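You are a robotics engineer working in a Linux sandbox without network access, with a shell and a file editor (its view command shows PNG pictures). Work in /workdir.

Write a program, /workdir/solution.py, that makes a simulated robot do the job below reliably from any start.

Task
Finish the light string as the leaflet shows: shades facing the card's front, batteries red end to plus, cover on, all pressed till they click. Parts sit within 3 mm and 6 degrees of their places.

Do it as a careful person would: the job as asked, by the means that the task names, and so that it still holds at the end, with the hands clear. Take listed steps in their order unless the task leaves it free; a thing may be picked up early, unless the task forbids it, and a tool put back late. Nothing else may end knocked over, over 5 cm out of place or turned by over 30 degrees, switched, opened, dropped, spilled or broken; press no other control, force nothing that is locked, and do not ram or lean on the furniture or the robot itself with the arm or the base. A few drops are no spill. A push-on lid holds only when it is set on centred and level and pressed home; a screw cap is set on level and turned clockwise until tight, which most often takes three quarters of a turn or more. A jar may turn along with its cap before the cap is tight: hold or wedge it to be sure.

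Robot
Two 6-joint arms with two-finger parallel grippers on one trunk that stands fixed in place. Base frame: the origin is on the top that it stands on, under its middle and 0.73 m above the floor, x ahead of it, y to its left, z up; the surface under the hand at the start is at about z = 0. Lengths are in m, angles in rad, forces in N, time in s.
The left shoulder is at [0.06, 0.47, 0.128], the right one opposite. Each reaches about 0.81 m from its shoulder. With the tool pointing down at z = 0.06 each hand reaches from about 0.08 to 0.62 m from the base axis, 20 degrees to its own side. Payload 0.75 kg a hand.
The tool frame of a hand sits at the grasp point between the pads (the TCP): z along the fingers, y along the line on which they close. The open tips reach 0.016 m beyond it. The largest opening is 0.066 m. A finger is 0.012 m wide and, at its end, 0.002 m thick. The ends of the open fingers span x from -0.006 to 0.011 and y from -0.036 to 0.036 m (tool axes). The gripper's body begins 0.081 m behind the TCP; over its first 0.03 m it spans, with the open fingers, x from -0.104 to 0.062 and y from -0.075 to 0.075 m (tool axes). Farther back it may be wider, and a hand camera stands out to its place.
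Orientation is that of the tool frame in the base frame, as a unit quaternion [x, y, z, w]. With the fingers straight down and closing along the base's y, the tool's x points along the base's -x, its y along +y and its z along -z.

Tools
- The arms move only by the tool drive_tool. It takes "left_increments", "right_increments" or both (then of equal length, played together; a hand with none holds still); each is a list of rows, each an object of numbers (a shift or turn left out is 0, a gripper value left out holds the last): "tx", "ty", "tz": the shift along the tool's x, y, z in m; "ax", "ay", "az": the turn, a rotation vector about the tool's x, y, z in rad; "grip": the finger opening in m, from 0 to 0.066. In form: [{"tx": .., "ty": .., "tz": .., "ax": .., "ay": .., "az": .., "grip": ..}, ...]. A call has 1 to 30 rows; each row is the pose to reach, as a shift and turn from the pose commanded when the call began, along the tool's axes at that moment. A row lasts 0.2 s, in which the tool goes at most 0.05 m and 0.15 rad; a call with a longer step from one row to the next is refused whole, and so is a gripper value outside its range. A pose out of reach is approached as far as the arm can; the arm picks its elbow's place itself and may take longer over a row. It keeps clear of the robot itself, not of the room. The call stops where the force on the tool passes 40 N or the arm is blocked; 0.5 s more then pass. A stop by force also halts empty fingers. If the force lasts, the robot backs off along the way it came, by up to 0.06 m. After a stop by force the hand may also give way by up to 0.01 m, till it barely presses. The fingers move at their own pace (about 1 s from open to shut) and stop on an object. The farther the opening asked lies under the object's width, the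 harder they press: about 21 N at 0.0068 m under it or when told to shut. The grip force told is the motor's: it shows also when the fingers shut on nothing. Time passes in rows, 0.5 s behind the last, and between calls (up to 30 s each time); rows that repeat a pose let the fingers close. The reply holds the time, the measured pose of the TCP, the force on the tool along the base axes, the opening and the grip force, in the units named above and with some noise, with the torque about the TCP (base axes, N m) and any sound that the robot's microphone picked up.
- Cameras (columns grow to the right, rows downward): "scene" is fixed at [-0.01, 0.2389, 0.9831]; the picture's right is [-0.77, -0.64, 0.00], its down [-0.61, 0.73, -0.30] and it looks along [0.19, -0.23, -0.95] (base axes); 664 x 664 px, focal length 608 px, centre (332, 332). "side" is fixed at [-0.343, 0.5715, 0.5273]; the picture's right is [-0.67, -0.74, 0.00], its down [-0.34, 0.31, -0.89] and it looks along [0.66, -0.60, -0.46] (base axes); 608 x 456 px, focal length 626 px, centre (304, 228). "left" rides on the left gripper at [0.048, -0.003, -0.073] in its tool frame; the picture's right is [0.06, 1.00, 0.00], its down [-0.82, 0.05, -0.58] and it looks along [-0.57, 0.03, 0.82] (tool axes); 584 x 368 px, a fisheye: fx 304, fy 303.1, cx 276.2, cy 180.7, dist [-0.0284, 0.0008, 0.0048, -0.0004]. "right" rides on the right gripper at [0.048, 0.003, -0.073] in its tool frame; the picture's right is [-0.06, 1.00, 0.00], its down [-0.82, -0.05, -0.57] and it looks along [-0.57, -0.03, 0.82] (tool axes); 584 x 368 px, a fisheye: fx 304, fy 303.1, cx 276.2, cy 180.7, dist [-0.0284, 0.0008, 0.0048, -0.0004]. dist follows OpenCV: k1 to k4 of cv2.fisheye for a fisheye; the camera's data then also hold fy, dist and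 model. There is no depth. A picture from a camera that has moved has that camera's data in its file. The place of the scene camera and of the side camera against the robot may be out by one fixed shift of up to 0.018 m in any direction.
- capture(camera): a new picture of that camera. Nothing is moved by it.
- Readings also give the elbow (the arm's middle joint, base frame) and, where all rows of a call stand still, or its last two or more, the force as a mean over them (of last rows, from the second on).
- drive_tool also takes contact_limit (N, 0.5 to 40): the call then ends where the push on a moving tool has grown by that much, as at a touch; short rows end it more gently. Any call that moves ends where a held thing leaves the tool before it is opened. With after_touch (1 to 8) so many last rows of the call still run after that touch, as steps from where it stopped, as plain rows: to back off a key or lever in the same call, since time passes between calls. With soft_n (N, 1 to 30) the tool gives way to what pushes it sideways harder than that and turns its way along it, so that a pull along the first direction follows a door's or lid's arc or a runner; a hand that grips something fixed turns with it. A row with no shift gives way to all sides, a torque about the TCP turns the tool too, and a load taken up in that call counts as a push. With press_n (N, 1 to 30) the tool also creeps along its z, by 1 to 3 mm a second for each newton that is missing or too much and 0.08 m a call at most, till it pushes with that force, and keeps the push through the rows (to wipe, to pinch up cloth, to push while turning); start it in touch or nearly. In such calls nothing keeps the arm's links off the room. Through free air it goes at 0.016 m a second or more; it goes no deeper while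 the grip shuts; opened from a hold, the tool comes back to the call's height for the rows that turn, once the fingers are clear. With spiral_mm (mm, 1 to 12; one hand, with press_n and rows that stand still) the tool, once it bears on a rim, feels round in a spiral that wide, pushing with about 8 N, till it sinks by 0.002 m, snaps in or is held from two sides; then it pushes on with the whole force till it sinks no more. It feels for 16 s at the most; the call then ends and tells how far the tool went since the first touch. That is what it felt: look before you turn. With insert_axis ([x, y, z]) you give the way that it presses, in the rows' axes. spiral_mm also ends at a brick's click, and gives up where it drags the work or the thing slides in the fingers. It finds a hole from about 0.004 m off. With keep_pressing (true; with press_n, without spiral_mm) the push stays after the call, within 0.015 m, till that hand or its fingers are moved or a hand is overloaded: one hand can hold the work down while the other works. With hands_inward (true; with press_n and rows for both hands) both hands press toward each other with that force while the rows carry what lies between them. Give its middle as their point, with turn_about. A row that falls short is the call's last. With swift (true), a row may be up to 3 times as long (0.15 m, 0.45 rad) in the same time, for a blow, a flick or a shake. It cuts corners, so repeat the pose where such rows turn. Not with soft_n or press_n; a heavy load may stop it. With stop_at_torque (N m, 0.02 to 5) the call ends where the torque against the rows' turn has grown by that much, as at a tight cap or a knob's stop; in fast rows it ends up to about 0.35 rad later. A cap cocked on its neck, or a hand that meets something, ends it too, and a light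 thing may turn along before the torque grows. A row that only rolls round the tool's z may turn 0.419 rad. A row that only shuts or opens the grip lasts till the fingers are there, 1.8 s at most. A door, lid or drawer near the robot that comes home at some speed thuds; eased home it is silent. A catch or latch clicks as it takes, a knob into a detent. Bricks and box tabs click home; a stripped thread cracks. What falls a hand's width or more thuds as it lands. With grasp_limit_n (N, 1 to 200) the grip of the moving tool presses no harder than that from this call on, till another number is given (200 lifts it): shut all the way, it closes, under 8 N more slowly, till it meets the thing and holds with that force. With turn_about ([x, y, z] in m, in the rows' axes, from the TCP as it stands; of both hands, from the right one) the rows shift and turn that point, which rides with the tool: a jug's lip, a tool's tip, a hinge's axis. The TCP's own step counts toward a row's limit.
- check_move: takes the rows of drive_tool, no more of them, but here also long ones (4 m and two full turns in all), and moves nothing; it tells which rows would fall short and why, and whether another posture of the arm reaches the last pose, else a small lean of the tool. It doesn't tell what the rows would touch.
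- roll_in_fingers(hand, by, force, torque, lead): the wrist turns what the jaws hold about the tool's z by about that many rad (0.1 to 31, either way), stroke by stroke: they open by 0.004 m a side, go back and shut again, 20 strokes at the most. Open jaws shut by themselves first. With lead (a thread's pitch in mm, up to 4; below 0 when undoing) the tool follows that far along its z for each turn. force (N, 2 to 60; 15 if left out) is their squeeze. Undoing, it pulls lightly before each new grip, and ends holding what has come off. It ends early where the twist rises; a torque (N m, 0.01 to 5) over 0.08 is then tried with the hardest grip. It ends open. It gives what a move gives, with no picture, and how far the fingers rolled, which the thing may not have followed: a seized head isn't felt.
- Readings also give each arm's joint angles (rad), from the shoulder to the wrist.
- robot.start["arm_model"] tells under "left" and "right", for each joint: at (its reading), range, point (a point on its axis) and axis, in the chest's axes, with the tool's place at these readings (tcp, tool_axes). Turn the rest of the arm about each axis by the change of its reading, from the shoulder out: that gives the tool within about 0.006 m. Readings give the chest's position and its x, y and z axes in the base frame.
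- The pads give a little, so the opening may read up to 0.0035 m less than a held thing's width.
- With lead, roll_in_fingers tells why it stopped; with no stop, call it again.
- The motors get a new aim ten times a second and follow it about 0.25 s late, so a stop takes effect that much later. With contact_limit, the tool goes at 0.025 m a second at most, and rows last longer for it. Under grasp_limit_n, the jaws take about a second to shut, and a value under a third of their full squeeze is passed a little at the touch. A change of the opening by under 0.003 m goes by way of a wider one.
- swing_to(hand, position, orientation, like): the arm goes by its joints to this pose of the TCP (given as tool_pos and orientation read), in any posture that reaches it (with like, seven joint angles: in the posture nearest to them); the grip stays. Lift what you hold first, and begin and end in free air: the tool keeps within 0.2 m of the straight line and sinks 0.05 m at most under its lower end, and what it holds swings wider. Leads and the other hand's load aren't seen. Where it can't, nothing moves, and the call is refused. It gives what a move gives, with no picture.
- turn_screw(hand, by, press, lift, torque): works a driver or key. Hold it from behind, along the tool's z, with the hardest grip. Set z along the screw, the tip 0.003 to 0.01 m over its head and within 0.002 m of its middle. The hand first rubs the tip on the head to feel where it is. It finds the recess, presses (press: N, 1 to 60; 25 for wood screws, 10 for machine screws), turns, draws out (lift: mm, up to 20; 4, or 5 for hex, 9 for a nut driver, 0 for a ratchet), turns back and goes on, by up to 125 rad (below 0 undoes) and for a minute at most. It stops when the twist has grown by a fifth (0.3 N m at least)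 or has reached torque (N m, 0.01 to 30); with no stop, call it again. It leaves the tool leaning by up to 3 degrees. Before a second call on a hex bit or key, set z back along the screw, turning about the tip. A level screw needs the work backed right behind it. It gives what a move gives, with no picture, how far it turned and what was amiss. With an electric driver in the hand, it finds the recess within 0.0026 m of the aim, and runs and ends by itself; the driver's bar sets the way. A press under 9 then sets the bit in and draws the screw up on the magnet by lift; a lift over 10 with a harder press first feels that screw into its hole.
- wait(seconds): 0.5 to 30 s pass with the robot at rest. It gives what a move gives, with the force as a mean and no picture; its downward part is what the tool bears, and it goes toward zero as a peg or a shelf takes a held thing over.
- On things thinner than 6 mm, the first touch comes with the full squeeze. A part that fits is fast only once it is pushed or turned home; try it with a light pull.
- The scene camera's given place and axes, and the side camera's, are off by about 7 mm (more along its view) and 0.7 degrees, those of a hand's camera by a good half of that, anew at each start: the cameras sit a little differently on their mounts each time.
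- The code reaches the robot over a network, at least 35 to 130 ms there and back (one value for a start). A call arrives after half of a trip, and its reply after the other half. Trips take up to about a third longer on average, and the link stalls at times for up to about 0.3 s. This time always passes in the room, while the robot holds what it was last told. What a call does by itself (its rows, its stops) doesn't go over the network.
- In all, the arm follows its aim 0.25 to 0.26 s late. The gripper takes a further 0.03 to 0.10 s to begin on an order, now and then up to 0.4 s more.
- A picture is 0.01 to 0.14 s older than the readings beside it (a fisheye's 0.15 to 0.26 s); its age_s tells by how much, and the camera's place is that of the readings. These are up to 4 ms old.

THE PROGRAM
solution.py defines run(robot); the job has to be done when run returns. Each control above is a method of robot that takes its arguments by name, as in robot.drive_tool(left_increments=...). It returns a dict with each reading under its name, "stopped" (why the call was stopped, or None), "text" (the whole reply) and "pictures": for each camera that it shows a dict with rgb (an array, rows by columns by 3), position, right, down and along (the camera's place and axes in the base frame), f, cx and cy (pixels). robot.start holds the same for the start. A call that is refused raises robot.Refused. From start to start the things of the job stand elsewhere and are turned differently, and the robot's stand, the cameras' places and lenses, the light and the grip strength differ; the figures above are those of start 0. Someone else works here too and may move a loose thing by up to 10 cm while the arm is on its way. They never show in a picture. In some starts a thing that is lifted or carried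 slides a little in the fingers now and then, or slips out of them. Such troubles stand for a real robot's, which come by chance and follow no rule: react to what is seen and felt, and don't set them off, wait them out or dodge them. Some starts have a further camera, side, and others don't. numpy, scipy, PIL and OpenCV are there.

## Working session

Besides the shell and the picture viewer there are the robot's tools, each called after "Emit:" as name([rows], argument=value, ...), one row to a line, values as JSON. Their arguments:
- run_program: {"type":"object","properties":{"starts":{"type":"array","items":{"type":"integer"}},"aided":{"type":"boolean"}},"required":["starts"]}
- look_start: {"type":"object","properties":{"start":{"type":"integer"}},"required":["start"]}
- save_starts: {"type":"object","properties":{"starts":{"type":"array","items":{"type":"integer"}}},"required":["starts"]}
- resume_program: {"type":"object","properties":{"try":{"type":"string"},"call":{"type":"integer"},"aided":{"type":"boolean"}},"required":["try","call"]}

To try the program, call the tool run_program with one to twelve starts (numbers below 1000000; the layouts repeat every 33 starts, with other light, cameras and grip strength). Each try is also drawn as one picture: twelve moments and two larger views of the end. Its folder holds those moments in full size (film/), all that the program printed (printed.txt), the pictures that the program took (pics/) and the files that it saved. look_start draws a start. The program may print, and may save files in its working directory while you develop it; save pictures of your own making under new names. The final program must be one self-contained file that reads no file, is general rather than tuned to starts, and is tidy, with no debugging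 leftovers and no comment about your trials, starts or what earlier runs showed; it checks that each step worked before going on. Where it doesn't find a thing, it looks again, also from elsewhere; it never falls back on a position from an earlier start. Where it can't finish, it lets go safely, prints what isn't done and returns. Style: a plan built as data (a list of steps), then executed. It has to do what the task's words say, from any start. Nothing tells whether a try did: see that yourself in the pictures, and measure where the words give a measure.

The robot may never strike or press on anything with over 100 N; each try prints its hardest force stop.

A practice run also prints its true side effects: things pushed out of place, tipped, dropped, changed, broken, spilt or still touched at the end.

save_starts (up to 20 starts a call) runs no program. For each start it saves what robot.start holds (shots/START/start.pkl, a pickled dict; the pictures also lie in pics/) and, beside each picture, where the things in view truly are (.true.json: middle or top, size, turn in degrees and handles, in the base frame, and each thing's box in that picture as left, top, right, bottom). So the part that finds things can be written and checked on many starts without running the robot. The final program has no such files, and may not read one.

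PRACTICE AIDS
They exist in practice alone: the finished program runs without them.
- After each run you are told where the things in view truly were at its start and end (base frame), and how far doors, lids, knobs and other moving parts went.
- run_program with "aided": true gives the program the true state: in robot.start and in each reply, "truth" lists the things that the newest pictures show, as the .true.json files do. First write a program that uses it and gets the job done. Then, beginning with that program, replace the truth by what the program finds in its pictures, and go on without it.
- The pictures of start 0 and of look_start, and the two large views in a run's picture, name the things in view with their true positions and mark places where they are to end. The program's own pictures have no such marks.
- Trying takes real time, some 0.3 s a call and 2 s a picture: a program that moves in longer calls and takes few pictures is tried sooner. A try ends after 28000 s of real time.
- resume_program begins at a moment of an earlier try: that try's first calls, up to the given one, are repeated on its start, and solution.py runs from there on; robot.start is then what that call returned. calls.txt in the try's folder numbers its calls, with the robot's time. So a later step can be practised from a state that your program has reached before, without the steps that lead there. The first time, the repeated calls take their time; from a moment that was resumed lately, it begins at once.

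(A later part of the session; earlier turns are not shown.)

```bash
cd /workdir; cat src/g_job.py
```

```text
# ---------------------------------------------------------------- the job

CARRY = 0.074  # the height of a part's underside on its way
SLACK = 0.014  # by which the fingers are wider than a part as they go down round it
APPROACH = 0.045  # the stretch over which a hand goes along its fingers to a part
LEANING = 1.0  # the most by which a hand leans as it grips or sets down
STANCES = (  # for looking at a point: its place in the tool frame, the hand's pitch, and a cost
    ((-0.07, 0, 0.10), 0, 0), ((-0.04, 0, 0.10), 0, 0.7), ((0, 0, 0.12), 0, 1.5), ((-0.12, 0, 0.10), 0, 1.6),
    ((-0.07, 0, 0.10), 0.3, 1.7), ((-0.03, 0, 0.11), -0.45, 2.0), ((-0.07, 0, 0.10), 0.55, 2.2), ((-0.16, 0, 0.08), 0, 2.3))
SLIDES = list(product((0, 0.2, -0.2, 0.4, -0.4, 0.65, -0.65), (0, 0.006)))  # of a part in the fingers: turn and shift
REGRIPS = (0, 0.006, -0.006, 0.012, -0.012)  # shifts along a part, to get between the pegs of its rack
SEARCH = 0.0014 * np.array([  # shifts along the tool's axes to try where a part catches
    (0, 0, 0), (1, 0, 0), (-1, 0, 0), (0, 1, 0), (0, -1, 0), (1, 1, 0), (-1, -1, 0), (1, -1, 0), (-1, 1, 0)])


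def raised(tool, part):
    """A tool pose lifted by as much as takes a part from this pose to the height for carrying it."""
    return tool.shifted(UP * (CARRY - part.p[2] + 0.018 * (1 - part.R[2, 2])))


def backed(tool, distance):
    """A tool pose drawn back along the fingers."""
    return tool.shifted(-distance * tool.R[:, 2])


class Job:
    def __init__(self, robot):
        self.robot = robot
        self.arms = [Arm(robot, name) for name in ("left", "right")]
        self.room = self.camera = self.overview = None

    # moving and looking

    def route(self, arm, pose, width, onward=()):
        """Joint readings along a clear way to a pose, from which the hand can go straight on to others; or None."""
        stops = [arm.joints_for(stop) for stop in (pose, *onward)]
        if any(q is None for q in stops) or not all(arm.path(a, b) for a, b in zip(stops, stops[1:])):
            return None
        for path in islice(self.room.routes(arm, stops[0], max(arm.width, width)), 3):
            if arm.permits(path[::-(len(path) // 20 + 1)][::-1] + stops[1:]):
                return path
        return None

    def can_work(self, arm, tool, raised):
        """Whether a hand can get down to a pose from above and up again, and has a little room there."""
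        self.make_room(arm)
        play = [tool.nudged(arm.leeway * np.r_[UP * 15 * (-1) ** k, flat(k * np.pi / 2) - UP]) for k in np.arange(4)]
        return self.route(arm, raised, OPEN, [backed(tool, APPROACH), *play, tool, raised]) is not None

    def travel(self, arm, pose, grip=None, then=None):
        """Takes one hand to a pose by a clear way, and from there straight on to another; the other hand stands aside."""
        self.make_room(arm)
        self.move(arm, pose, grip, then)

    def move(self, arm, pose, grip=None, then=None):
        path = self.route(arm, pose, grip or 0, [then] if then else [])
        if path is None:
            raise Trouble(f"the {arm.name} hand has no clear way to {np.round(pose.p, 3)}")
        arm.follow(path + (arm.path(path[-1], arm.joints_for(then), 0.02)[1:] if then else []), grip)

    def make_room(self, arm):
        for other in self.arms:
            if other is not arm:
                self.park(other)

    def park(self, arm):
        aside = hanging([0.33, arm.shoulder[1], 0.2])
        if np.linalg.norm(arm.true().p - aside.p) < 0.03:
            return
        if self.room:
            self.move(arm, aside, None if arm.load else OPEN)
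        else:
            arm.go(aside, OPEN, pace=0.035)

    def nearest(self, point):
        return sorted(self.arms, key=lambda arm: np.linalg.norm(arm.foot - point))

    def sight(self, arm):
        """Takes a picture with a hand; measures its load, and corrects its place by the card if that shows."""
        view = arm.look()
        if arm.load:
            self.measure_load(arm, view)
        for part in self.room.fitted:
            view.hide(part.pose @ part.kind.cloud)
        first, card = not arm.sightings, self.room.card
        if first:
            seen, scale = match_card(view, card, 0.06, np.radians(np.arange(-12, 13, 3)), (0.8, 0.9, 1, 1.1, 1.2))
            view.pose = card @ seen.inv() @ view.pose
            view.pose.p = card.p + (view.pose.p - card.p) / scale
        pose, count, info = track_card(view, card, np.repeat([0.04, 0.015] if first else [0.01, 0.004], 3), (10, 5, 3, 2))
        if count > (100 if first else 25 if np.linalg.norm(pose.p - view.pose.p) < 0.007 else 80):
            tool = pose @ arm.lens.inv()
            lever = np.eye(6)
            lever[3:, :3] = np.cross(np.eye(3), pose.p - tool.p).T
            arm.learn(view.read, view.q, tool, lever.T @ info @ lever / 0.3 ** 2)
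        view.pose, view.clear = arm.true(view.read, view.q) @ arm.lens, arm.finger_mask(view)
        return view

    def measure_load(self, arm, view):
        """Finds how the held part sits in the fingers, and hides it in the view."""
        kind, world = arm.load.kind, view.pose
        view.pose = arm.lens
        pads, sigma = np.array([PAD_X, 0, kind.depth]), [0.03 if kind.profile else 0.01, 0.03, 0.01, 0.003, 0.001, 0.003]
        pose, best = None, 0.3
        for pivot, slide in SLIDES:
            slid = Pose(turn([0, pivot, 0]), pads + UP * slide) @ arm.load.pose.shifted(-pads)
            fit, share = fit_outline(view, kind, slid, sigma, REACHES)
            turned, shown = find_face(view, kind, fit) if kind.face and arm.load.turned else (fit, 0)
            score = share + 0.15 * np.clip(shown, 0, 1)
            if share > 0.4 and score > best + 0.1:
                pose, best = turned if shown > 0.3 else fit, score
                if share > 0.68:
                    break
        if arm.width < 0.004 or pose is None:
            raise Trouble(f"the {kind.name} is not in the fingers as it should be")
        arm.load.pose = pose
        view.hide(pose @ kind.cloud)
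        view.pose = world

    def viewpoints(self, arm, point, preference, lift):
        """Poses from which a hand looks at a point on the table; preference gives the cost of each hand yaw."""
        options = product(np.radians(np.arange(-180, 180, 15)), STANCES)
        for yaw, (seen, pitch, _) in sorted(options, key=lambda option: preference(option[0]) + option[1][2]):
            tool = hanging(point * [1, 1, 0], yaw, pitch)
            tool = tool.shifted(UP * lift - tool.R @ seen)
            if self.room.allows(arm, tool, margin=0.014):
                yield tool

    def look_at(self, arm, point, preference, lift=0.0):
        """A hand's view of a point on the table, or None if it has no way there."""
        self.make_room(arm)
        for tool in islice(self.viewpoints(arm, point, preference, lift), 30):
            path = self.route(arm, tool, OPEN, [tool.shifted(-UP * 0.01)])
            if path:
                arm.follow(path, OPEN)
                return self.sight(arm)
        return None

    def sweep(self):
        """The hands' views from high over the table and their middles, first where the fixed camera shows least."""
        points, colour, seen = self.overview.from_above([0.24, 0, 0], 0.56, 0.01)
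        level = points.reshape(-1, 3)
        taken = np.minimum(self.room.gaps(level, self.room.holder), self.room.bounds(level)).reshape(seen.shape) < 0
        shown = cv2.blur((is_plain(colour) & seen | taken).astype(np.float32), (17, 17))
        points, shown = points[40:73:16, 8::16].reshape(-1, 3), shown[40:73:16, 8::16].ravel()
        for point in points[shown.argsort()]:
            arm = self.nearest(point)[0]
            bearing = heading(point - arm.foot)
            if np.linalg.norm(point - arm.foot) > 0.12:
                view = self.look_at(arm, point, lambda yaw: abs(wrap(yaw - bearing)), lift=0.06)
                if view:
                    yield view, point

    # finding things

    def fixed_view(self, camera):
        """A picture of a fixed camera whose pose is corrected by the card, and the card's pose; or None."""
        view = camera.look()
        seen, _ = match_card(view, upright([0.25, 0, CARD_TOP]), 0.15, np.radians(np.arange(-21, 22, 3)))
        pose, count, _ = track_card(view, seen, [0.012] * 3 + [0.015] * 3, (6, 4, 2, 2))
        if count < 80:
            return None
        seen = view.pose @ pose.inv() @ seen
        card = upright([*seen.p[:2], CARD_TOP], seen.yaw)
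        view.pose = card @ seen.inv() @ view.pose
        return view, card

    def take_bearings(self, arm):
        """Has an empty hand find its true place afresh, from two looks at the card."""
        before, arm.sightings = arm.sightings, []
        side = np.sign(arm.shoulder[1])
        try:
            for place in ([-0.07, 0.17 * side, 0.14], [-0.04, 0.12 * side, 0.10]):
                self.travel(arm, hanging(self.room.card @ place), OPEN)
                if arm.lens is arm.nominal:
                    arm.find_fingers(arm.look())
                self.sight(arm)
        finally:
            arm.sightings = arm.sightings or before

    def survey(self):
        """Finds what is on the table, and has each hand take its bearings from the card."""
        self.stand_clear()
        for name in (name for name in ("scene", "side") if name in self.robot.start["pictures"]):
            self.camera = Camera(self.robot, name)
            found = self.fixed_view(self.camera)
            if found:
                break
        else:
            raise Trouble("the card is not in view")
        self.overview, card = found
        self.room = Room(card, match_leaflet(self.overview, card)[0])
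        self.room.take_stock(self.overview, card.p, 0.5)
        for arm in self.arms[::-1]:
            if not arm.find_fingers(arm.camera.first):
                arm.find_fingers(arm.look())
            self.take_bearings(arm)
            if arm.lens is arm.nominal or not arm.sightings:
                raise Trouble(f"the {arm.name} camera does not show its fingers and the card")
        if not self.room.find_twine(self.overview, card.p, 0.56):
            any(self.room.find_twine(view, point, 0.16) for view, point in self.sweep())

    def look_over(self):
        """A new view of the fixed camera, with the hands out of its way."""
        self.stand_clear()
        view = self.camera.look()
        view.pose = self.overview.pose
        return view

    def search(self, kind):
        """Looks over the table anew, with the fixed camera and then, while this kind is lacking, with the hands."""
        room = self.room
        self.overview, room.loose = self.look_over(), []
        room.take_stock(self.overview, room.card.p, 0.5)
        if room.lacks(kind):
            for view, point in self.sweep():
                room.take_stock(view, point, 0.16)
                if not room.lacks(kind):
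                    break

    def choose(self, kind, arm):
        """The loose part of this kind that is in the way on the card, or else is handiest for an arm."""
        if self.room.lacks(kind):
            self.search(kind)
        parts = [part for part in self.room.loose if part.kind is kind]
        if not parts:
            raise Trouble(f"no loose {kind.name} is to be seen")
        return min(parts, key=lambda part: (self.room.from_holder(part.pose) > 0, np.linalg.norm(part.pose.p - arm.foot)))

    def starts(self, view, part):
        """Groups of poses from which a part's outline is sought in a view, the likeliest first."""
        room, kind, expected = self.room, part.kind, part.pose
        others = [other.pose.p for other in room.loose if other is not part and other.kind is kind and other.score > 0.6]
        seen = [other.pose for other in room.sightings(view, kind, expected.p, 0.13, 0.2)
                if all(np.linalg.norm(other.pose.p - p) > 0.02 for p in others)]
        seen = sorted(seen, key=lambda pose: np.linalg.norm(pose.p - expected.p))[:3]
        seen.insert(0 if part.studied else len(seen), expected)
        if kind not in room.fallen:
            return [[upright([*pose.p[:2], expected.p[2]], pose.yaw + a) for a in kind.lookalikes or (0,)]
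                    for pose in seen]
        ways = [way for pose in seen for way in ways_to_lie(view, kind, pose, room.floors(pose))]
        pose = fit_fallen((*part.views, view)[-2:], kind, [expected, *ways], expected,
                          lambda pose: room.bounds(pose @ kind.cloud).min() > -0.025)
        if pose is None:
            return [[expected]] if part.studied else []
        return [[pose if pose.tilt > 0.12 else upright(pose.p, pose.yaw)]]

    def locate(self, view, part):
        """Measures a loose part's pose in a view, also if it lies some way off. Returns whether it is there."""
        kind, expected = part.kind, part.pose
        sigma = [0.003, 0.003, 0.1 if kind.lookalikes else 0.001, 0.01, 0.01, 0.002]
        view = self.room.without_fitted(view, kind)
        for starts in self.starts(view, part):
            pose, share = max((fit_outline(view, kind, start, sigma, REACHES) for start in starts),
                              key=lambda fit: fit[1])
            off = expected.inv() @ pose
            if share > (0.35 if part.tipped and part.studied and np.linalg.norm(off.p) < 0.005 else 0.5):
                pose = pose.spun((wrap(off.yaw, kind.period) if kind.lookalikes else 0) - off.yaw)
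                moved = np.linalg.norm(off.p[:2]) > 0.01 or off.tilt > 0.3
                part.pose, part.score = pose if pose.tilt > 0.1 else upright(pose.p, pose.yaw), 2.0
                part.studied, part.turned = True, (part.turned and not moved) or not kind.face
                part.views = (*part.views[-1:], view)
                return True
        return False

    def study(self, arm, part):
        """Looks at a loose part, from several sides if it fell or faces away. Returns whether it is there."""
        tried, hint, misses, fallen = [], None, 0, part.kind in self.room.fallen

        def cost(yaw):
            if hint is not None:
                return 2 * abs(wrap(yaw - hint))
            fresh = min([abs(wrap(yaw - before)) for before in tried] + [2.0])
            return 0.3 * abs(wrap(yaw - arm.true().yaw)) - 2 * fresh

        for _ in range(5):
            view = self.look_at(arm, part.pose.p, cost)
            tried.append(arm.true().yaw)
            if not (view and self.locate(view, part)):
                misses += 1
                if misses > fallen:
                    return False
                continue
            if not (part.turned or part.tipped):
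                pose, shown = find_face(view, part.kind, part.pose)
                hint = pose.yaw if 0.06 < shown <= 0.4 and hint is None else None
                if shown > 0.4:
                    part.pose, part.turned = pose, True
            if (part.turned or part.tipped) and len(part.views) > fallen:
< truncated lines 290-354 >
... waist = upright(UP * kind.waist)
        off = (part.pose @ waist).minus(pose @ waist)
        moved = np.linalg.norm(off[3:]) > 0.011 or abs(off[2]) > 0.25 or np.linalg.norm(off[:2]) > 0.4
        tool = (pose @ waist).nudged(off * [0, 0, 1, 1, 1, 1]) @ waist.inv() @ grasp
        if not there or moved or not self.can_work(arm, tool, raised(tool, pose)):
            part.studied = there
            arm.go(above)
            return False
        arm.go(backed(tool, 0.04), opening, tolerance=0.0015)
        arm.go(tool.shifted(UP * (0.015 if kind in self.room.fallen else 0.007)), pace=0.015, tolerance=0.001)
        arm.lower(tool, TOUCH, beyond=0.005 if kind.lookalikes else 0.0)
        arm.grip(0)
        part.views = ()
        if abs(arm.width - kind.width(kind.squared(yaw))) > 0.006:
            arm.grip(opening)
            arm.go(above)
            part.studied, part.misses = False, part.misses + 1
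            return False
        self.room.loose.remove(part)
        part.misses = 0
        part.pose, arm.load = kind.grasp(kind.squared(yaw), pitch, 0, along).inv(), part
        if not part.turned:  # it is to be set down with another side to the front
            part.pose = part.pose.spun(2 * np.pi / 3 - pose.yaw)
        arm.go(raised(tool, pose), pace=0.02)
        return True

    def free_points(self, arm, fitter):
        """Points of the table with room for an arm's load that the fitter reaches too, the best first."""
        room, kind = self.room, arm.load.kind
        points, colour, seen = self.overview.from_above([0.2, 0, 0], 0.36, 0.01)
        reach = np.linalg.norm(kind.extent[:2]) if kind.lookalikes else kind.extent[0]
        bare = cv2.distanceTransform((is_plain(colour) & seen).astype(np.uint8), cv2.DIST_L2, 3) * 0.01 > reach + 0.01
        points, bare = points[::2, ::2].reshape(-1, 3), bare[::2, ::2].ravel()
        gap = np.min([room.gaps(points, solid) for solid in room.solids(arm)] + [room.bounds(points)], 0) - reach
        far = np.max([np.linalg.norm(points - a.foot, axis=1) for a in (arm, fitter)], 0)
        cost = 0.3 * ~bare + 3 * (0.04 - gap).clip(0) + abs(far - 0.3) + 0.3 * np.linalg.norm(points - arm.true().p, axis=1)
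        roomy = np.min([np.linalg.norm(points - a.foot, axis=1) for a in self.arms], 0) > 0.22
        roomy &= (np.linalg.norm(points, axis=1) > 0.115) & (points[:, 0] > 0.07)
        usable = np.flatnonzero((gap > 0.015) & (far < 0.565) & roomy)
        return points[usable[cost[usable].argsort()][:60]]

    def handy(self, arm, part):
        """Whether an arm can grip a part for fitting it or, if it has tipped over, so as to turn it up."""
        if part.tipped:
            return any(abs(turns[1]) < part.pose.tilt - 0.6 for _, turns in islice(self.grasps(arm, part, False), 1))
        return any(self.grasps(arm, Part(part.kind, upright(part.pose.p, part.pose.yaw), turned=True), True))

    def free_places(self, arm, fitter):
        """Poses in which an arm can set its load down, as nearly upright as it can, so that it is handy for the fitter."""
        room, kind, grasp = self.room, arm.load.kind, arm.load.pose.inv()
        lean = np.pi - grasp.tilt
        axis = unit(np.cross(UP, grasp.R[:, 2])) if lean < 3 else grasp.R[:, 1]
        tilts = [tilt for tilt in sorted((*kind.tilts, 0.25)) if abs(lean - tilt) < LEANING]
        yaws = np.radians([0, 45, -45, 90, -90, 135, -135, 180])
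        for tilt, point, yaw in product(tilts, self.free_points(arm, fitter), yaws):
            place = kind.resting(turn(UP * yaw) @ turn(axis * tilt), point)
            tool = place @ grasp
            if (room.allows(arm, tool, arm.width + SLACK) and room.allows(arm, raised(tool, place))
                    and self.handy(fitter, Part(kind, place)) and self.can_work(arm, tool, raised(tool, place))):
                yield place

    def set_down(self, arm, fitter):
        """Puts the load on the table, within the fitter's reach."""
        part = arm.load
        place = next(self.free_places(arm, fitter), None)
        if place is None:
            raise Trouble(f"there is no free place for the {part.kind.name}")
        tool = place @ part.pose.inv()
        self.travel(arm, raised(tool, place), then=tool.shifted(UP * 0.04))
        try:
            self.sight(arm)
        except Trouble:
            part.studied = False
            self.room.lose(part.kind)
        if self.room.allows(arm, place @ part.pose.inv(), bounds_only=True):
            tool = place @ part.pose.inv()
        arm.go(tool.shifted(UP * 0.03), pace=0.015)
        arm.lower(tool, TOUCH, step=0.003)
        self.let_go(arm, self.room.loose)
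        if not part.tipped:
            part.pose.p[2] = 0
        if place.tilt > 0.1:
            part.studied = False

    def let_go(self, arm, among, opening=None):
        """Opens the fingers where they are and lifts them clear; the part joins a list."""
        part, tool = arm.load, arm.true()
        arm.grip(min(opening or arm.width + SLACK, OPEN))
        arm.load, part.pose = None, tool @ part.pose
        if not part.tipped:
            part.pose = upright(part.pose.p, part.pose.yaw)
        among.append(part)
        arm.go(raised(tool, part.pose), pace=0.02)

    def unblock(self, part):
        """Moves a loose neighbour away from a part that cannot be gripped. Returns whether it found one to move."""
        for other in sorted(self.room.loose, key=lambda other: np.linalg.norm(other.pose.p - part.pose.p)):
            arms = self.nearest(other.pose.p)
            if other is not part and np.linalg.norm(other.pose.p - part.pose.p) < 0.08 and self.study(arms[0], other):
                grip = next(self.grips(arms, other, False), None)
                if grip and self.pick(other, *grip):
                    self.set_down(grip[0], grip[0])
                    return True
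        return False

    def fetch(self, kind, seat):
        """Gets a part into a hand with the grip for fitting it, unless it has fallen onto the seat. Returns the arm."""
        tool = raised(seat @ kind.grasp(), seat)
        able = [arm for arm in self.nearest(seat.p) if self.room.allows(arm, tool, margin=0.004, bounds_only=True)]
        if not able:
            raise Trouble("neither hand reaches the place")
        for _ in range(10):
            part = self.choose(kind, able[0])
            if not (part.studied and part.turned):
                if not self.study(self.nearest(part.pose.p)[0], part):
                    self.give_up(part)
                    continue
                if part.lies_at(seat):
                    self.room.loose.remove(part)
                    self.room.fitted.append(part)
                    return able[0]
            direct = next(self.grips(able, part, True), None)
            grip = direct or next(self.grips(self.nearest(part.pose.p), part, False), None)
            if grip is None and not self.unblock(part):
                self.give_up(part)
                raise Trouble(f"the {kind.name} cannot be gripped where it is")
            if grip and self.pick(part, *grip):
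                if direct:
                    return grip[0]
                self.set_down(grip[0], grip[0] if grip[1].tilt > TIPPED else able[0])
        raise Trouble(f"the {kind.name} could not be taken up")

    # fitting parts

    def set_on(self, arm, seat, way):
        """Lowers the load onto its seat, trying a little to each side if it catches, and lets go of it there."""
        part, clicks = arm.load, arm.clicks
        over = raised(seat @ part.pose.inv(), seat)
        first = over.shifted(way.survey)
        self.travel(arm, first if self.room.allows(arm, first, arm.width, bounds_only=True) else over)
        self.sight(arm)
        arm.go(raised(seat @ part.pose.inv(), seat))
        for offset in SEARCH:
            arm.go((seat @ part.pose.inv()).shifted(UP * (way.hover + 0.004)), pace=0.015, tolerance=0.001)
            self.sight(arm)
            goal = seat.shifted(way.aim) @ part.pose.inv()
            goal = goal.shifted(goal.R @ offset)
            arm.go(goal.shifted(UP * way.hover), tolerance=0.0005)
            left = arm.lower(goal, way.force, way.entered)
            if arm.clicks > clicks or left < way.entered:
                self.let_go(arm, self.room.fitted, way.opening)
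                part.clicked = arm.clicks > clicks
                return part
            arm.budge(UP * max(way.hover - left, 0.005))
        raise Trouble(f"the {part.kind.name} does not go onto its place")

    def press(self, arm, point, yaw, force, slide=None):
        """Presses on a point with the shut fingertips, and may slide it along. Returns whether something clicked."""
        clicks, goal = arm.clicks, hanging(point, yaw)
        goal = goal.shifted(-goal.R @ [PAD_X, 0, TIP_Z])
        above = goal.shifted(UP * (CARRY + TIP_Z - goal.p[2]))
        self.travel(arm, above, 0.004)
        arm.go(goal.shifted(UP * 0.02), tolerance=0.001)
        self.sight(arm)
        arm.go(goal.shifted(UP * 0.014), tolerance=0.0007)
        arm.lower(goal, force)
        if slide is not None:
            arm.budge(slide)
        arm.go(above)
        return arm.clicks > clicks

    def adjust(self, arm, part, seat, force):
        """Grips a shade on its bulb, presses it if it hasn't clicked, and turns it to the front."""
        grasp = part.kind.grasp(np.clip(wrap(seat.yaw - part.pose.yaw) / 2, -0.5, 0.5))
        tool = upright([*seat.p[:2], part.pose.p[2]], part.pose.yaw) @ grasp
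        self.travel(arm, raised(tool, seat), OPEN, then=tool.shifted(UP * 0.045))
        self.sight(arm)
        arm.go(tool.shifted(UP * 0.04), part.kind.width(0) + SLACK, tolerance=0.001)
        arm.go(tool, pace=0.015, tolerance=0.0007)
        arm.grip(0)
        self.room.fitted.remove(part)
        low, clicks = part.pose.p[2] < seat.p[2] + 0.003, arm.clicks
        part.pose, arm.load = grasp.inv(), part
        if not part.clicked:
            arm.lower(arm.true().shifted(-UP * 0.004), force, free=arm.force[2])
        self.sight(arm)
        arm.roll(wrap((seat @ part.pose.inv()).yaw - arm.true().yaw))
        self.let_go(arm, self.room.fitted)
        part.clicked = arm.clicks > clicks or (arm.clicks == clicks and (part.clicked or low))

    def inspect(self, arm, part, seat):
        """Measures how a part lies at its seat. Returns its turn and shift from there."""
        kind = part.kind
        view = self.look_at(arm, seat.p, lambda yaw: 2 * abs(wrap(yaw - seat.yaw - kind.side)))
        if view is None:
            raise Trouble(f"the {arm.name} hand has no way to look at the {kind.name}")
        pose, share = fit_outline(view, kind, seat, [0.02, 0.02, 0.05, 0.002, 0.002, 0.004], (12, 6, 3, 2, 2))
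        if kind.face:
            pose, shown = find_face(view, kind, pose)
            pose = pose if shown > 0.2 else pose.spun(1.0)
        if share < 0.55:
            if not part.clicked:
                self.room.fitted.remove(part)
                self.room.lose(kind)
            raise Trouble(f"the {kind.name} is not seen on its place")
        part.pose = upright(pose.p, pose.yaw if kind.period else seat.yaw)
        return part.pose.minus(seat)

    def fit(self, kind, place, way):
        """Fits one part at a place on the card, and sees that it sits there."""
        seat = self.room.card @ upright(place)
        part = next((part for part in self.room.fitted
                     if part.kind is kind and np.linalg.norm((part.pose.p - seat.p)[:2]) < 0.012), None)
        arm = self.nearest(seat.p)[0]
        if part is None:
            arm = self.fetch(kind, seat)
            part = self.set_on(arm, seat, way) if arm.load else self.room.fitted[-1]
        for _ in range(3):
            if way.push and not part.clicked:
                part.clicked = self.press(arm, seat.p + UP * kind.extent[2], seat.yaw + kind.side, way.push)
            off = self.inspect(arm, part, seat)
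            home = off[5] < (0.004 if part.clicked else 0.001) and np.linalg.norm(off[3:5]) < 0.004
            if home and abs(off[2]) < np.radians(3.5):
                part.pose = seat
                return
            if not way.push:
                self.adjust(arm, part, seat, way.force)
        if not part.clicked:
            self.room.fitted.remove(part)
            self.room.loose.append(part)
            self.room.lose(kind)
        raise Trouble(f"the {kind.name} does not sit right")

    def card_shifts(self):
        """How far the card's ends lie from where they were at first."""
        view, ends = self.look_over(), self.room.card @ CARD_ENDS
        for part in self.room.fitted:
            view.hide(part.pose @ part.kind.cloud)
        pose, count, _ = track_card(view, self.room.card, [0.03] * 6, (8, 4, 2, 2))
        if count < 40:
            raise Trouble("the card is not in view")
        return view.on_level(view.pixels(ends, pose), CARD_TOP) - ends

    def seat_card(self):
        """Sees that the card lies in its holder; an end that has got onto the rim is slid back."""
        for _ in range(4):
            shift, end = max(zip(self.card_shifts(), CARD_ENDS), key=lambda pair: np.linalg.norm(pair[0]))
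            if np.linalg.norm(shift) < 0.0023:
                return
            point = self.room.card @ end
            back = -unit(shift) * min(np.linalg.norm(shift) + 0.002, 0.012)
            self.press(self.nearest(point)[0], point, self.room.card.yaw, 6, back)
        raise Trouble("the card does not lie in its holder")

    # after trouble, and at the end

    def withdraw(self, arm):
        """Lifts a hand from among the parts: straight up or, where its reach ends, at a slant."""
        tool = arm.true()
        rise = 0.095 - tool.p[2]
        outward = unit((tool.p - arm.foot) * [1, 1, 0])
        for way in (UP, -tool.R[:, 2], *(UP + slant * outward for slant in (0.5, -0.5, 1, -1))):
            goal = arm.joints_for(tool.shifted(way * rise / way[2]))
            path = None if goal is None else arm.path(arm.q, goal, 0.015)
            if path and arm.permits(path[1:]):
                arm.follow(path)
                return
        raise Trouble(f"the {arm.name} hand has no way up")

    def recover(self):
        """Lifts the hands, sets down what they hold, and takes new bearings in case the card has shifted."""
        for arm in self.arms:
            arm.ease()
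            if arm.load and arm.width < 0.004:
                self.room.lose(arm.load.kind)
                arm.load = None
            if not arm.load and arm.width < OPEN - 0.02 and arm.true().p[2] < 0.07:
                arm.grip(arm.width + 0.008)
            if arm.true().p[2] < 0.085:
                self.withdraw(arm)
            if arm.load:
                self.set_down(arm, arm)
        for arm in self.arms:
            if arm.sightings:
                self.take_bearings(arm)

    def stand_clear(self):
        for arm in self.arms:
            self.park(arm)
```

Emit:
run_program(starts=[2028,2029,2025,2044], aided=true)

```text
start 2028: the program ran to its end; ended at 370 s after 296 calls; force stops 0; side effects: none; picture: runs/031_start2028/film.png
truly, at the start (base frame, m): pumpkin shade middle [0.031, 0.274, 0.02], turned 153.0 degrees; ghost shade middle [0.056, -0.142, 0.022], turned -145.0 degrees; cauldron shade middle [0.14, 0.344, 0.017], turned 129.0 degrees; pumpkin shade middle [0.332, -0.295, 0.02], turned -94.0 degrees; ghost shade middle [0.273, 0.317, 0.022], turned -92.0 degrees; cauldron shade middle [0.121, 0.209, 0.017], turned -85.0 degrees; battery middle [0.236, -0.238, 0.011], turned -91.0 degrees; battery middle [0.277, -0.237, 0.011], turned -90.0 degrees; battery cover middle [0.076, -0.25, 0.011], turned -110.0 degrees; light string card middle [0.225, 0.04, 0.024], turned -90.0 degrees; leaflet middle [0.436, 0.11, 0.133], turned -88.0 degrees; ball of twine middle [0.227, 0.506, 0.036], turned -93.0 degrees
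truly, at the end (base frame, m): pumpkin shade middle [0.258, 0.196, 0.039], turned -99.0 degrees; ghost shade middle [0.056, -0.142, 0.022], turned -145.0 degrees; cauldron shade middle [0.14, 0.344, 0.017], turned 129.0 degrees; pumpkin shade middle [0.332, -0.295, 0.02], turned -94.0 degrees; ghost shade middle [0.273, 0.317, 0.022], turned -92.0 degrees; cauldron shade middle [0.265, -0.038, 0.038], turned -83.0 degrees; battery middle [0.236, -0.238, 0.011], turned -91.0 degrees; battery middle [0.277, -0.237, 0.011], turned -90.0 degrees; battery cover middle [0.076, -0.25, 0.011], turned -110.0 degrees; ball of twine middle [0.227, 0.506, 0.036], turned -93.0 degrees; leaflet middle [0.438, 0.109, 0.133], turned -89.0 degrees
[256] see that the card lies in its holder: the card is not in view
[276] see that the card lies in its holder: the card is not in view
[296] NOT DONE: see that the card lies in its holder
[296] NOT DONE: displace
[296] NOT DONE: see that the card lies in its holder
[296] NOT DONE: displace
[296] NOT DONE: see that the card lies in its holder
[296] NOT DONE: displace
[296] NOT DONE: see that the card lies in its holder
[296] NOT DONE: displace
[296] NOT DONE: see that the card lies in its holder
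calls 297 pics 37 cpu 14

start 2029: the program ran to its end; ended at 837 s after 700 calls; force stops 0; side effects: none; picture: runs/031_start2029/film.png
truly, at the start (base frame, m): pumpkin shade middle [0.115, 0.281, 0.02], turned -105.0 degrees; ghost shade middle [0.174, -0.201, 0.022], turned -79.0 degrees; cauldron shade middle [0.223, 0.364, 0.017], turned -98.0 degrees; pumpkin shade middle [0.419, -0.332, 0.02], turned -111.0 degrees; ghost shade middle [0.306, 0.355, 0.022], turned -98.0 degrees; cauldron shade middle [0.213, 0.288, 0.017], turned 76.0 degrees; battery middle [0.287, -0.237, 0.011], turned -90.0 degrees; battery middle [0.327, -0.237, 0.011], turned -90.0 degrees; battery cover middle [0.17, -0.353, 0.011], turned -51.0 degrees; light string card middle [0.275, 0.04, 0.024], turned -90.0 degrees; leaflet middle [0.603, 0.024, 0.133], turned -86.0 degrees; ball of twine middle [0.256, 0.488, 0.036], turned -81.0 degrees
truly, at the end (base frame, m): pumpkin shade middle [0.253, 0.2, 0.036], turned -90.0 degrees; ghost shade middle [0.174, -0.201, 0.022], turned -79.0 degrees; cauldron shade middle [0.223, 0.364, 0.017], turned -98.0 degrees; pumpkin shade middle [0.419, -0.332, 0.02], turned -111.0 degrees; ghost shade middle [0.306, 0.355, 0.022], turned -98.0 degrees; cauldron shade middle [0.297, -0.03, 0.033], turned 74.0 degrees; battery middle [0.287, -0.237, 0.011], turned -90.0 degrees; battery middle [0.327, -0.237, 0.011], turned -90.0 degrees; battery cover middle [0.17, -0.353, 0.011], turned -51.0 degrees; ball of twine middle [0.256, 0.488, 0.036], turned -81.0 degrees
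[133] fit a cauldron on bulb 6: the left hand does not reach [ 0.3 -0.1  0.1]
[334] see that the card lies in its holder: the card does not lie in its holder
calls 701 pics 66 cpu 17

start 2025: the program ran to its end; ended at 562 s after 464 calls; force stops 0; side effects: none; picture: runs/031_start2025/film.png
truly, at the start (base frame, m): pumpkin shade middle [0.047, 0.198, 0.02], turned -69.0 degrees; ghost shade middle [0.038, -0.175, 0.022], turned 172.0 degrees; cauldron shade middle [0.297, 0.294, 0.017], turned -97.0 degrees; pumpkin shade middle [0.206, -0.352, 0.02], turned -101.0 degrees; ghost shade middle [0.191, 0.412, 0.022], turned 45.0 degrees; cauldron shade middle [0.35, 0.224, 0.017], turned -74.0 degrees; battery middle [0.237, -0.237, 0.011], turned -90.0 degrees; battery middle [0.277, -0.237, 0.011], turned -90.0 degrees; battery cover middle [0.11, -0.336, 0.011], turned -102.0 degrees; leaflet middle [0.508, 0.091, 0.133], turned -90.0 degrees; ball of twine middle [0.208, 0.502, 0.036], turned -110.0 degrees; light string card middle [0.225, 0.04, 0.024], turned -90.0 degrees
truly, at the end (base frame, m): pumpkin shade middle [0.209, 0.201, 0.047], turned -76.0 degrees; ghost shade middle [0.038, -0.175, 0.022], turned 172.0 degrees; cauldron shade middle [0.297, 0.294, 0.017], turned -97.0 degrees; pumpkin shade middle [0.206, -0.352, 0.02], turned -101.0 degrees; ghost shade middle [0.191, 0.412, 0.022], turned 45.0 degrees; cauldron shade middle [0.245, -0.031, 0.034], turned -30.0 degrees; battery middle [0.237, -0.237, 0.011], turned -90.0 degrees; battery middle [0.277, -0.237, 0.011], turned -90.0 degrees; battery cover middle [0.11, -0.336, 0.011], turned -102.0 degrees; ball of twine middle [0.208, 0.502, 0.036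], turned -110.0 degrees; leaflet middle [0.508, 0.091, 0.133], turned -90.0 degrees
[264] displace: the left hand has run into something
calls 465 pics 45 cpu 14

start 2044: the program ran to its end; ended at 617 s after 502 calls; force stops 0; side effects: none; picture: runs/031_start2044/film.png
truly, at the start (base frame, m): pumpkin shade middle [0.067, 0.222, 0.02], turned -47.0 degrees; ghost shade middle [0.092, -0.122, 0.022], turned 38.0 degrees; cauldron shade middle [0.072, 0.309, 0.017], turned -156.0 degrees; pumpkin shade middle [0.147, -0.363, 0.02], turned -106.0 degrees; ghost shade middle [0.205, 0.339, 0.022], turned -76.0 degrees; cauldron shade middle [0.344, 0.29, 0.017], turned -66.0 degrees; battery middle [0.237, -0.237, 0.011], turned -90.0 degrees; battery middle [0.28, -0.241, 0.011], turned -90.0 degrees; battery cover middle [0.098, -0.213, 0.011], turned -96.0 degrees; ball of twine middle [0.237, 0.476, 0.036], turned -71.0 degrees; leaflet middle [0.511, 0.114, 0.133], turned -96.0 degrees; light string card middle [0.225, 0.04, 0.024], turned -90.0 degrees
truly, at the end (base frame, m): pumpkin shade middle [0.257, 0.194, 0.041], turned -98.0 degrees; ghost shade middle [0.092, -0.122, 0.022], turned 38.0 degrees; cauldron shade middle [0.265, -0.04, 0.038], turned -71.0 degrees; pumpkin shade middle [0.147, -0.363, 0.02], turned -106.0 degrees; ghost shade middle [0.205, 0.339, 0.022], turned -76.0 degrees; cauldron shade middle [0.344, 0.29, 0.017], turned -66.0 degrees; battery middle [0.237, -0.237, 0.011], turned -90.0 degrees; battery middle [0.28, -0.241, 0.011], turned -90.0 degrees; battery cover middle [0.098, -0.213, 0.011], turned -96.0 degrees; ball of twine middle [0.237, 0.476, 0.036], turned -71.0 degrees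; leaflet middle [0.511, 0.114, 0.133], turned -96.0 degrees
[417] see that the card lies in its holder: the card does not lie in its holder
[462] see that the card lies in its holder: the card is not in view
[482] see that the card lies in its holder: the card is not in view
[502] NOT DONE: see that the card lies in its holder
[502] NOT DONE: displace
[502] NOT DONE: see that the card lies in its holder
[502] NOT DONE: displace
[502] NOT DONE: see that the card lies in its holder
calls 503 pics 56 cpu 17
```

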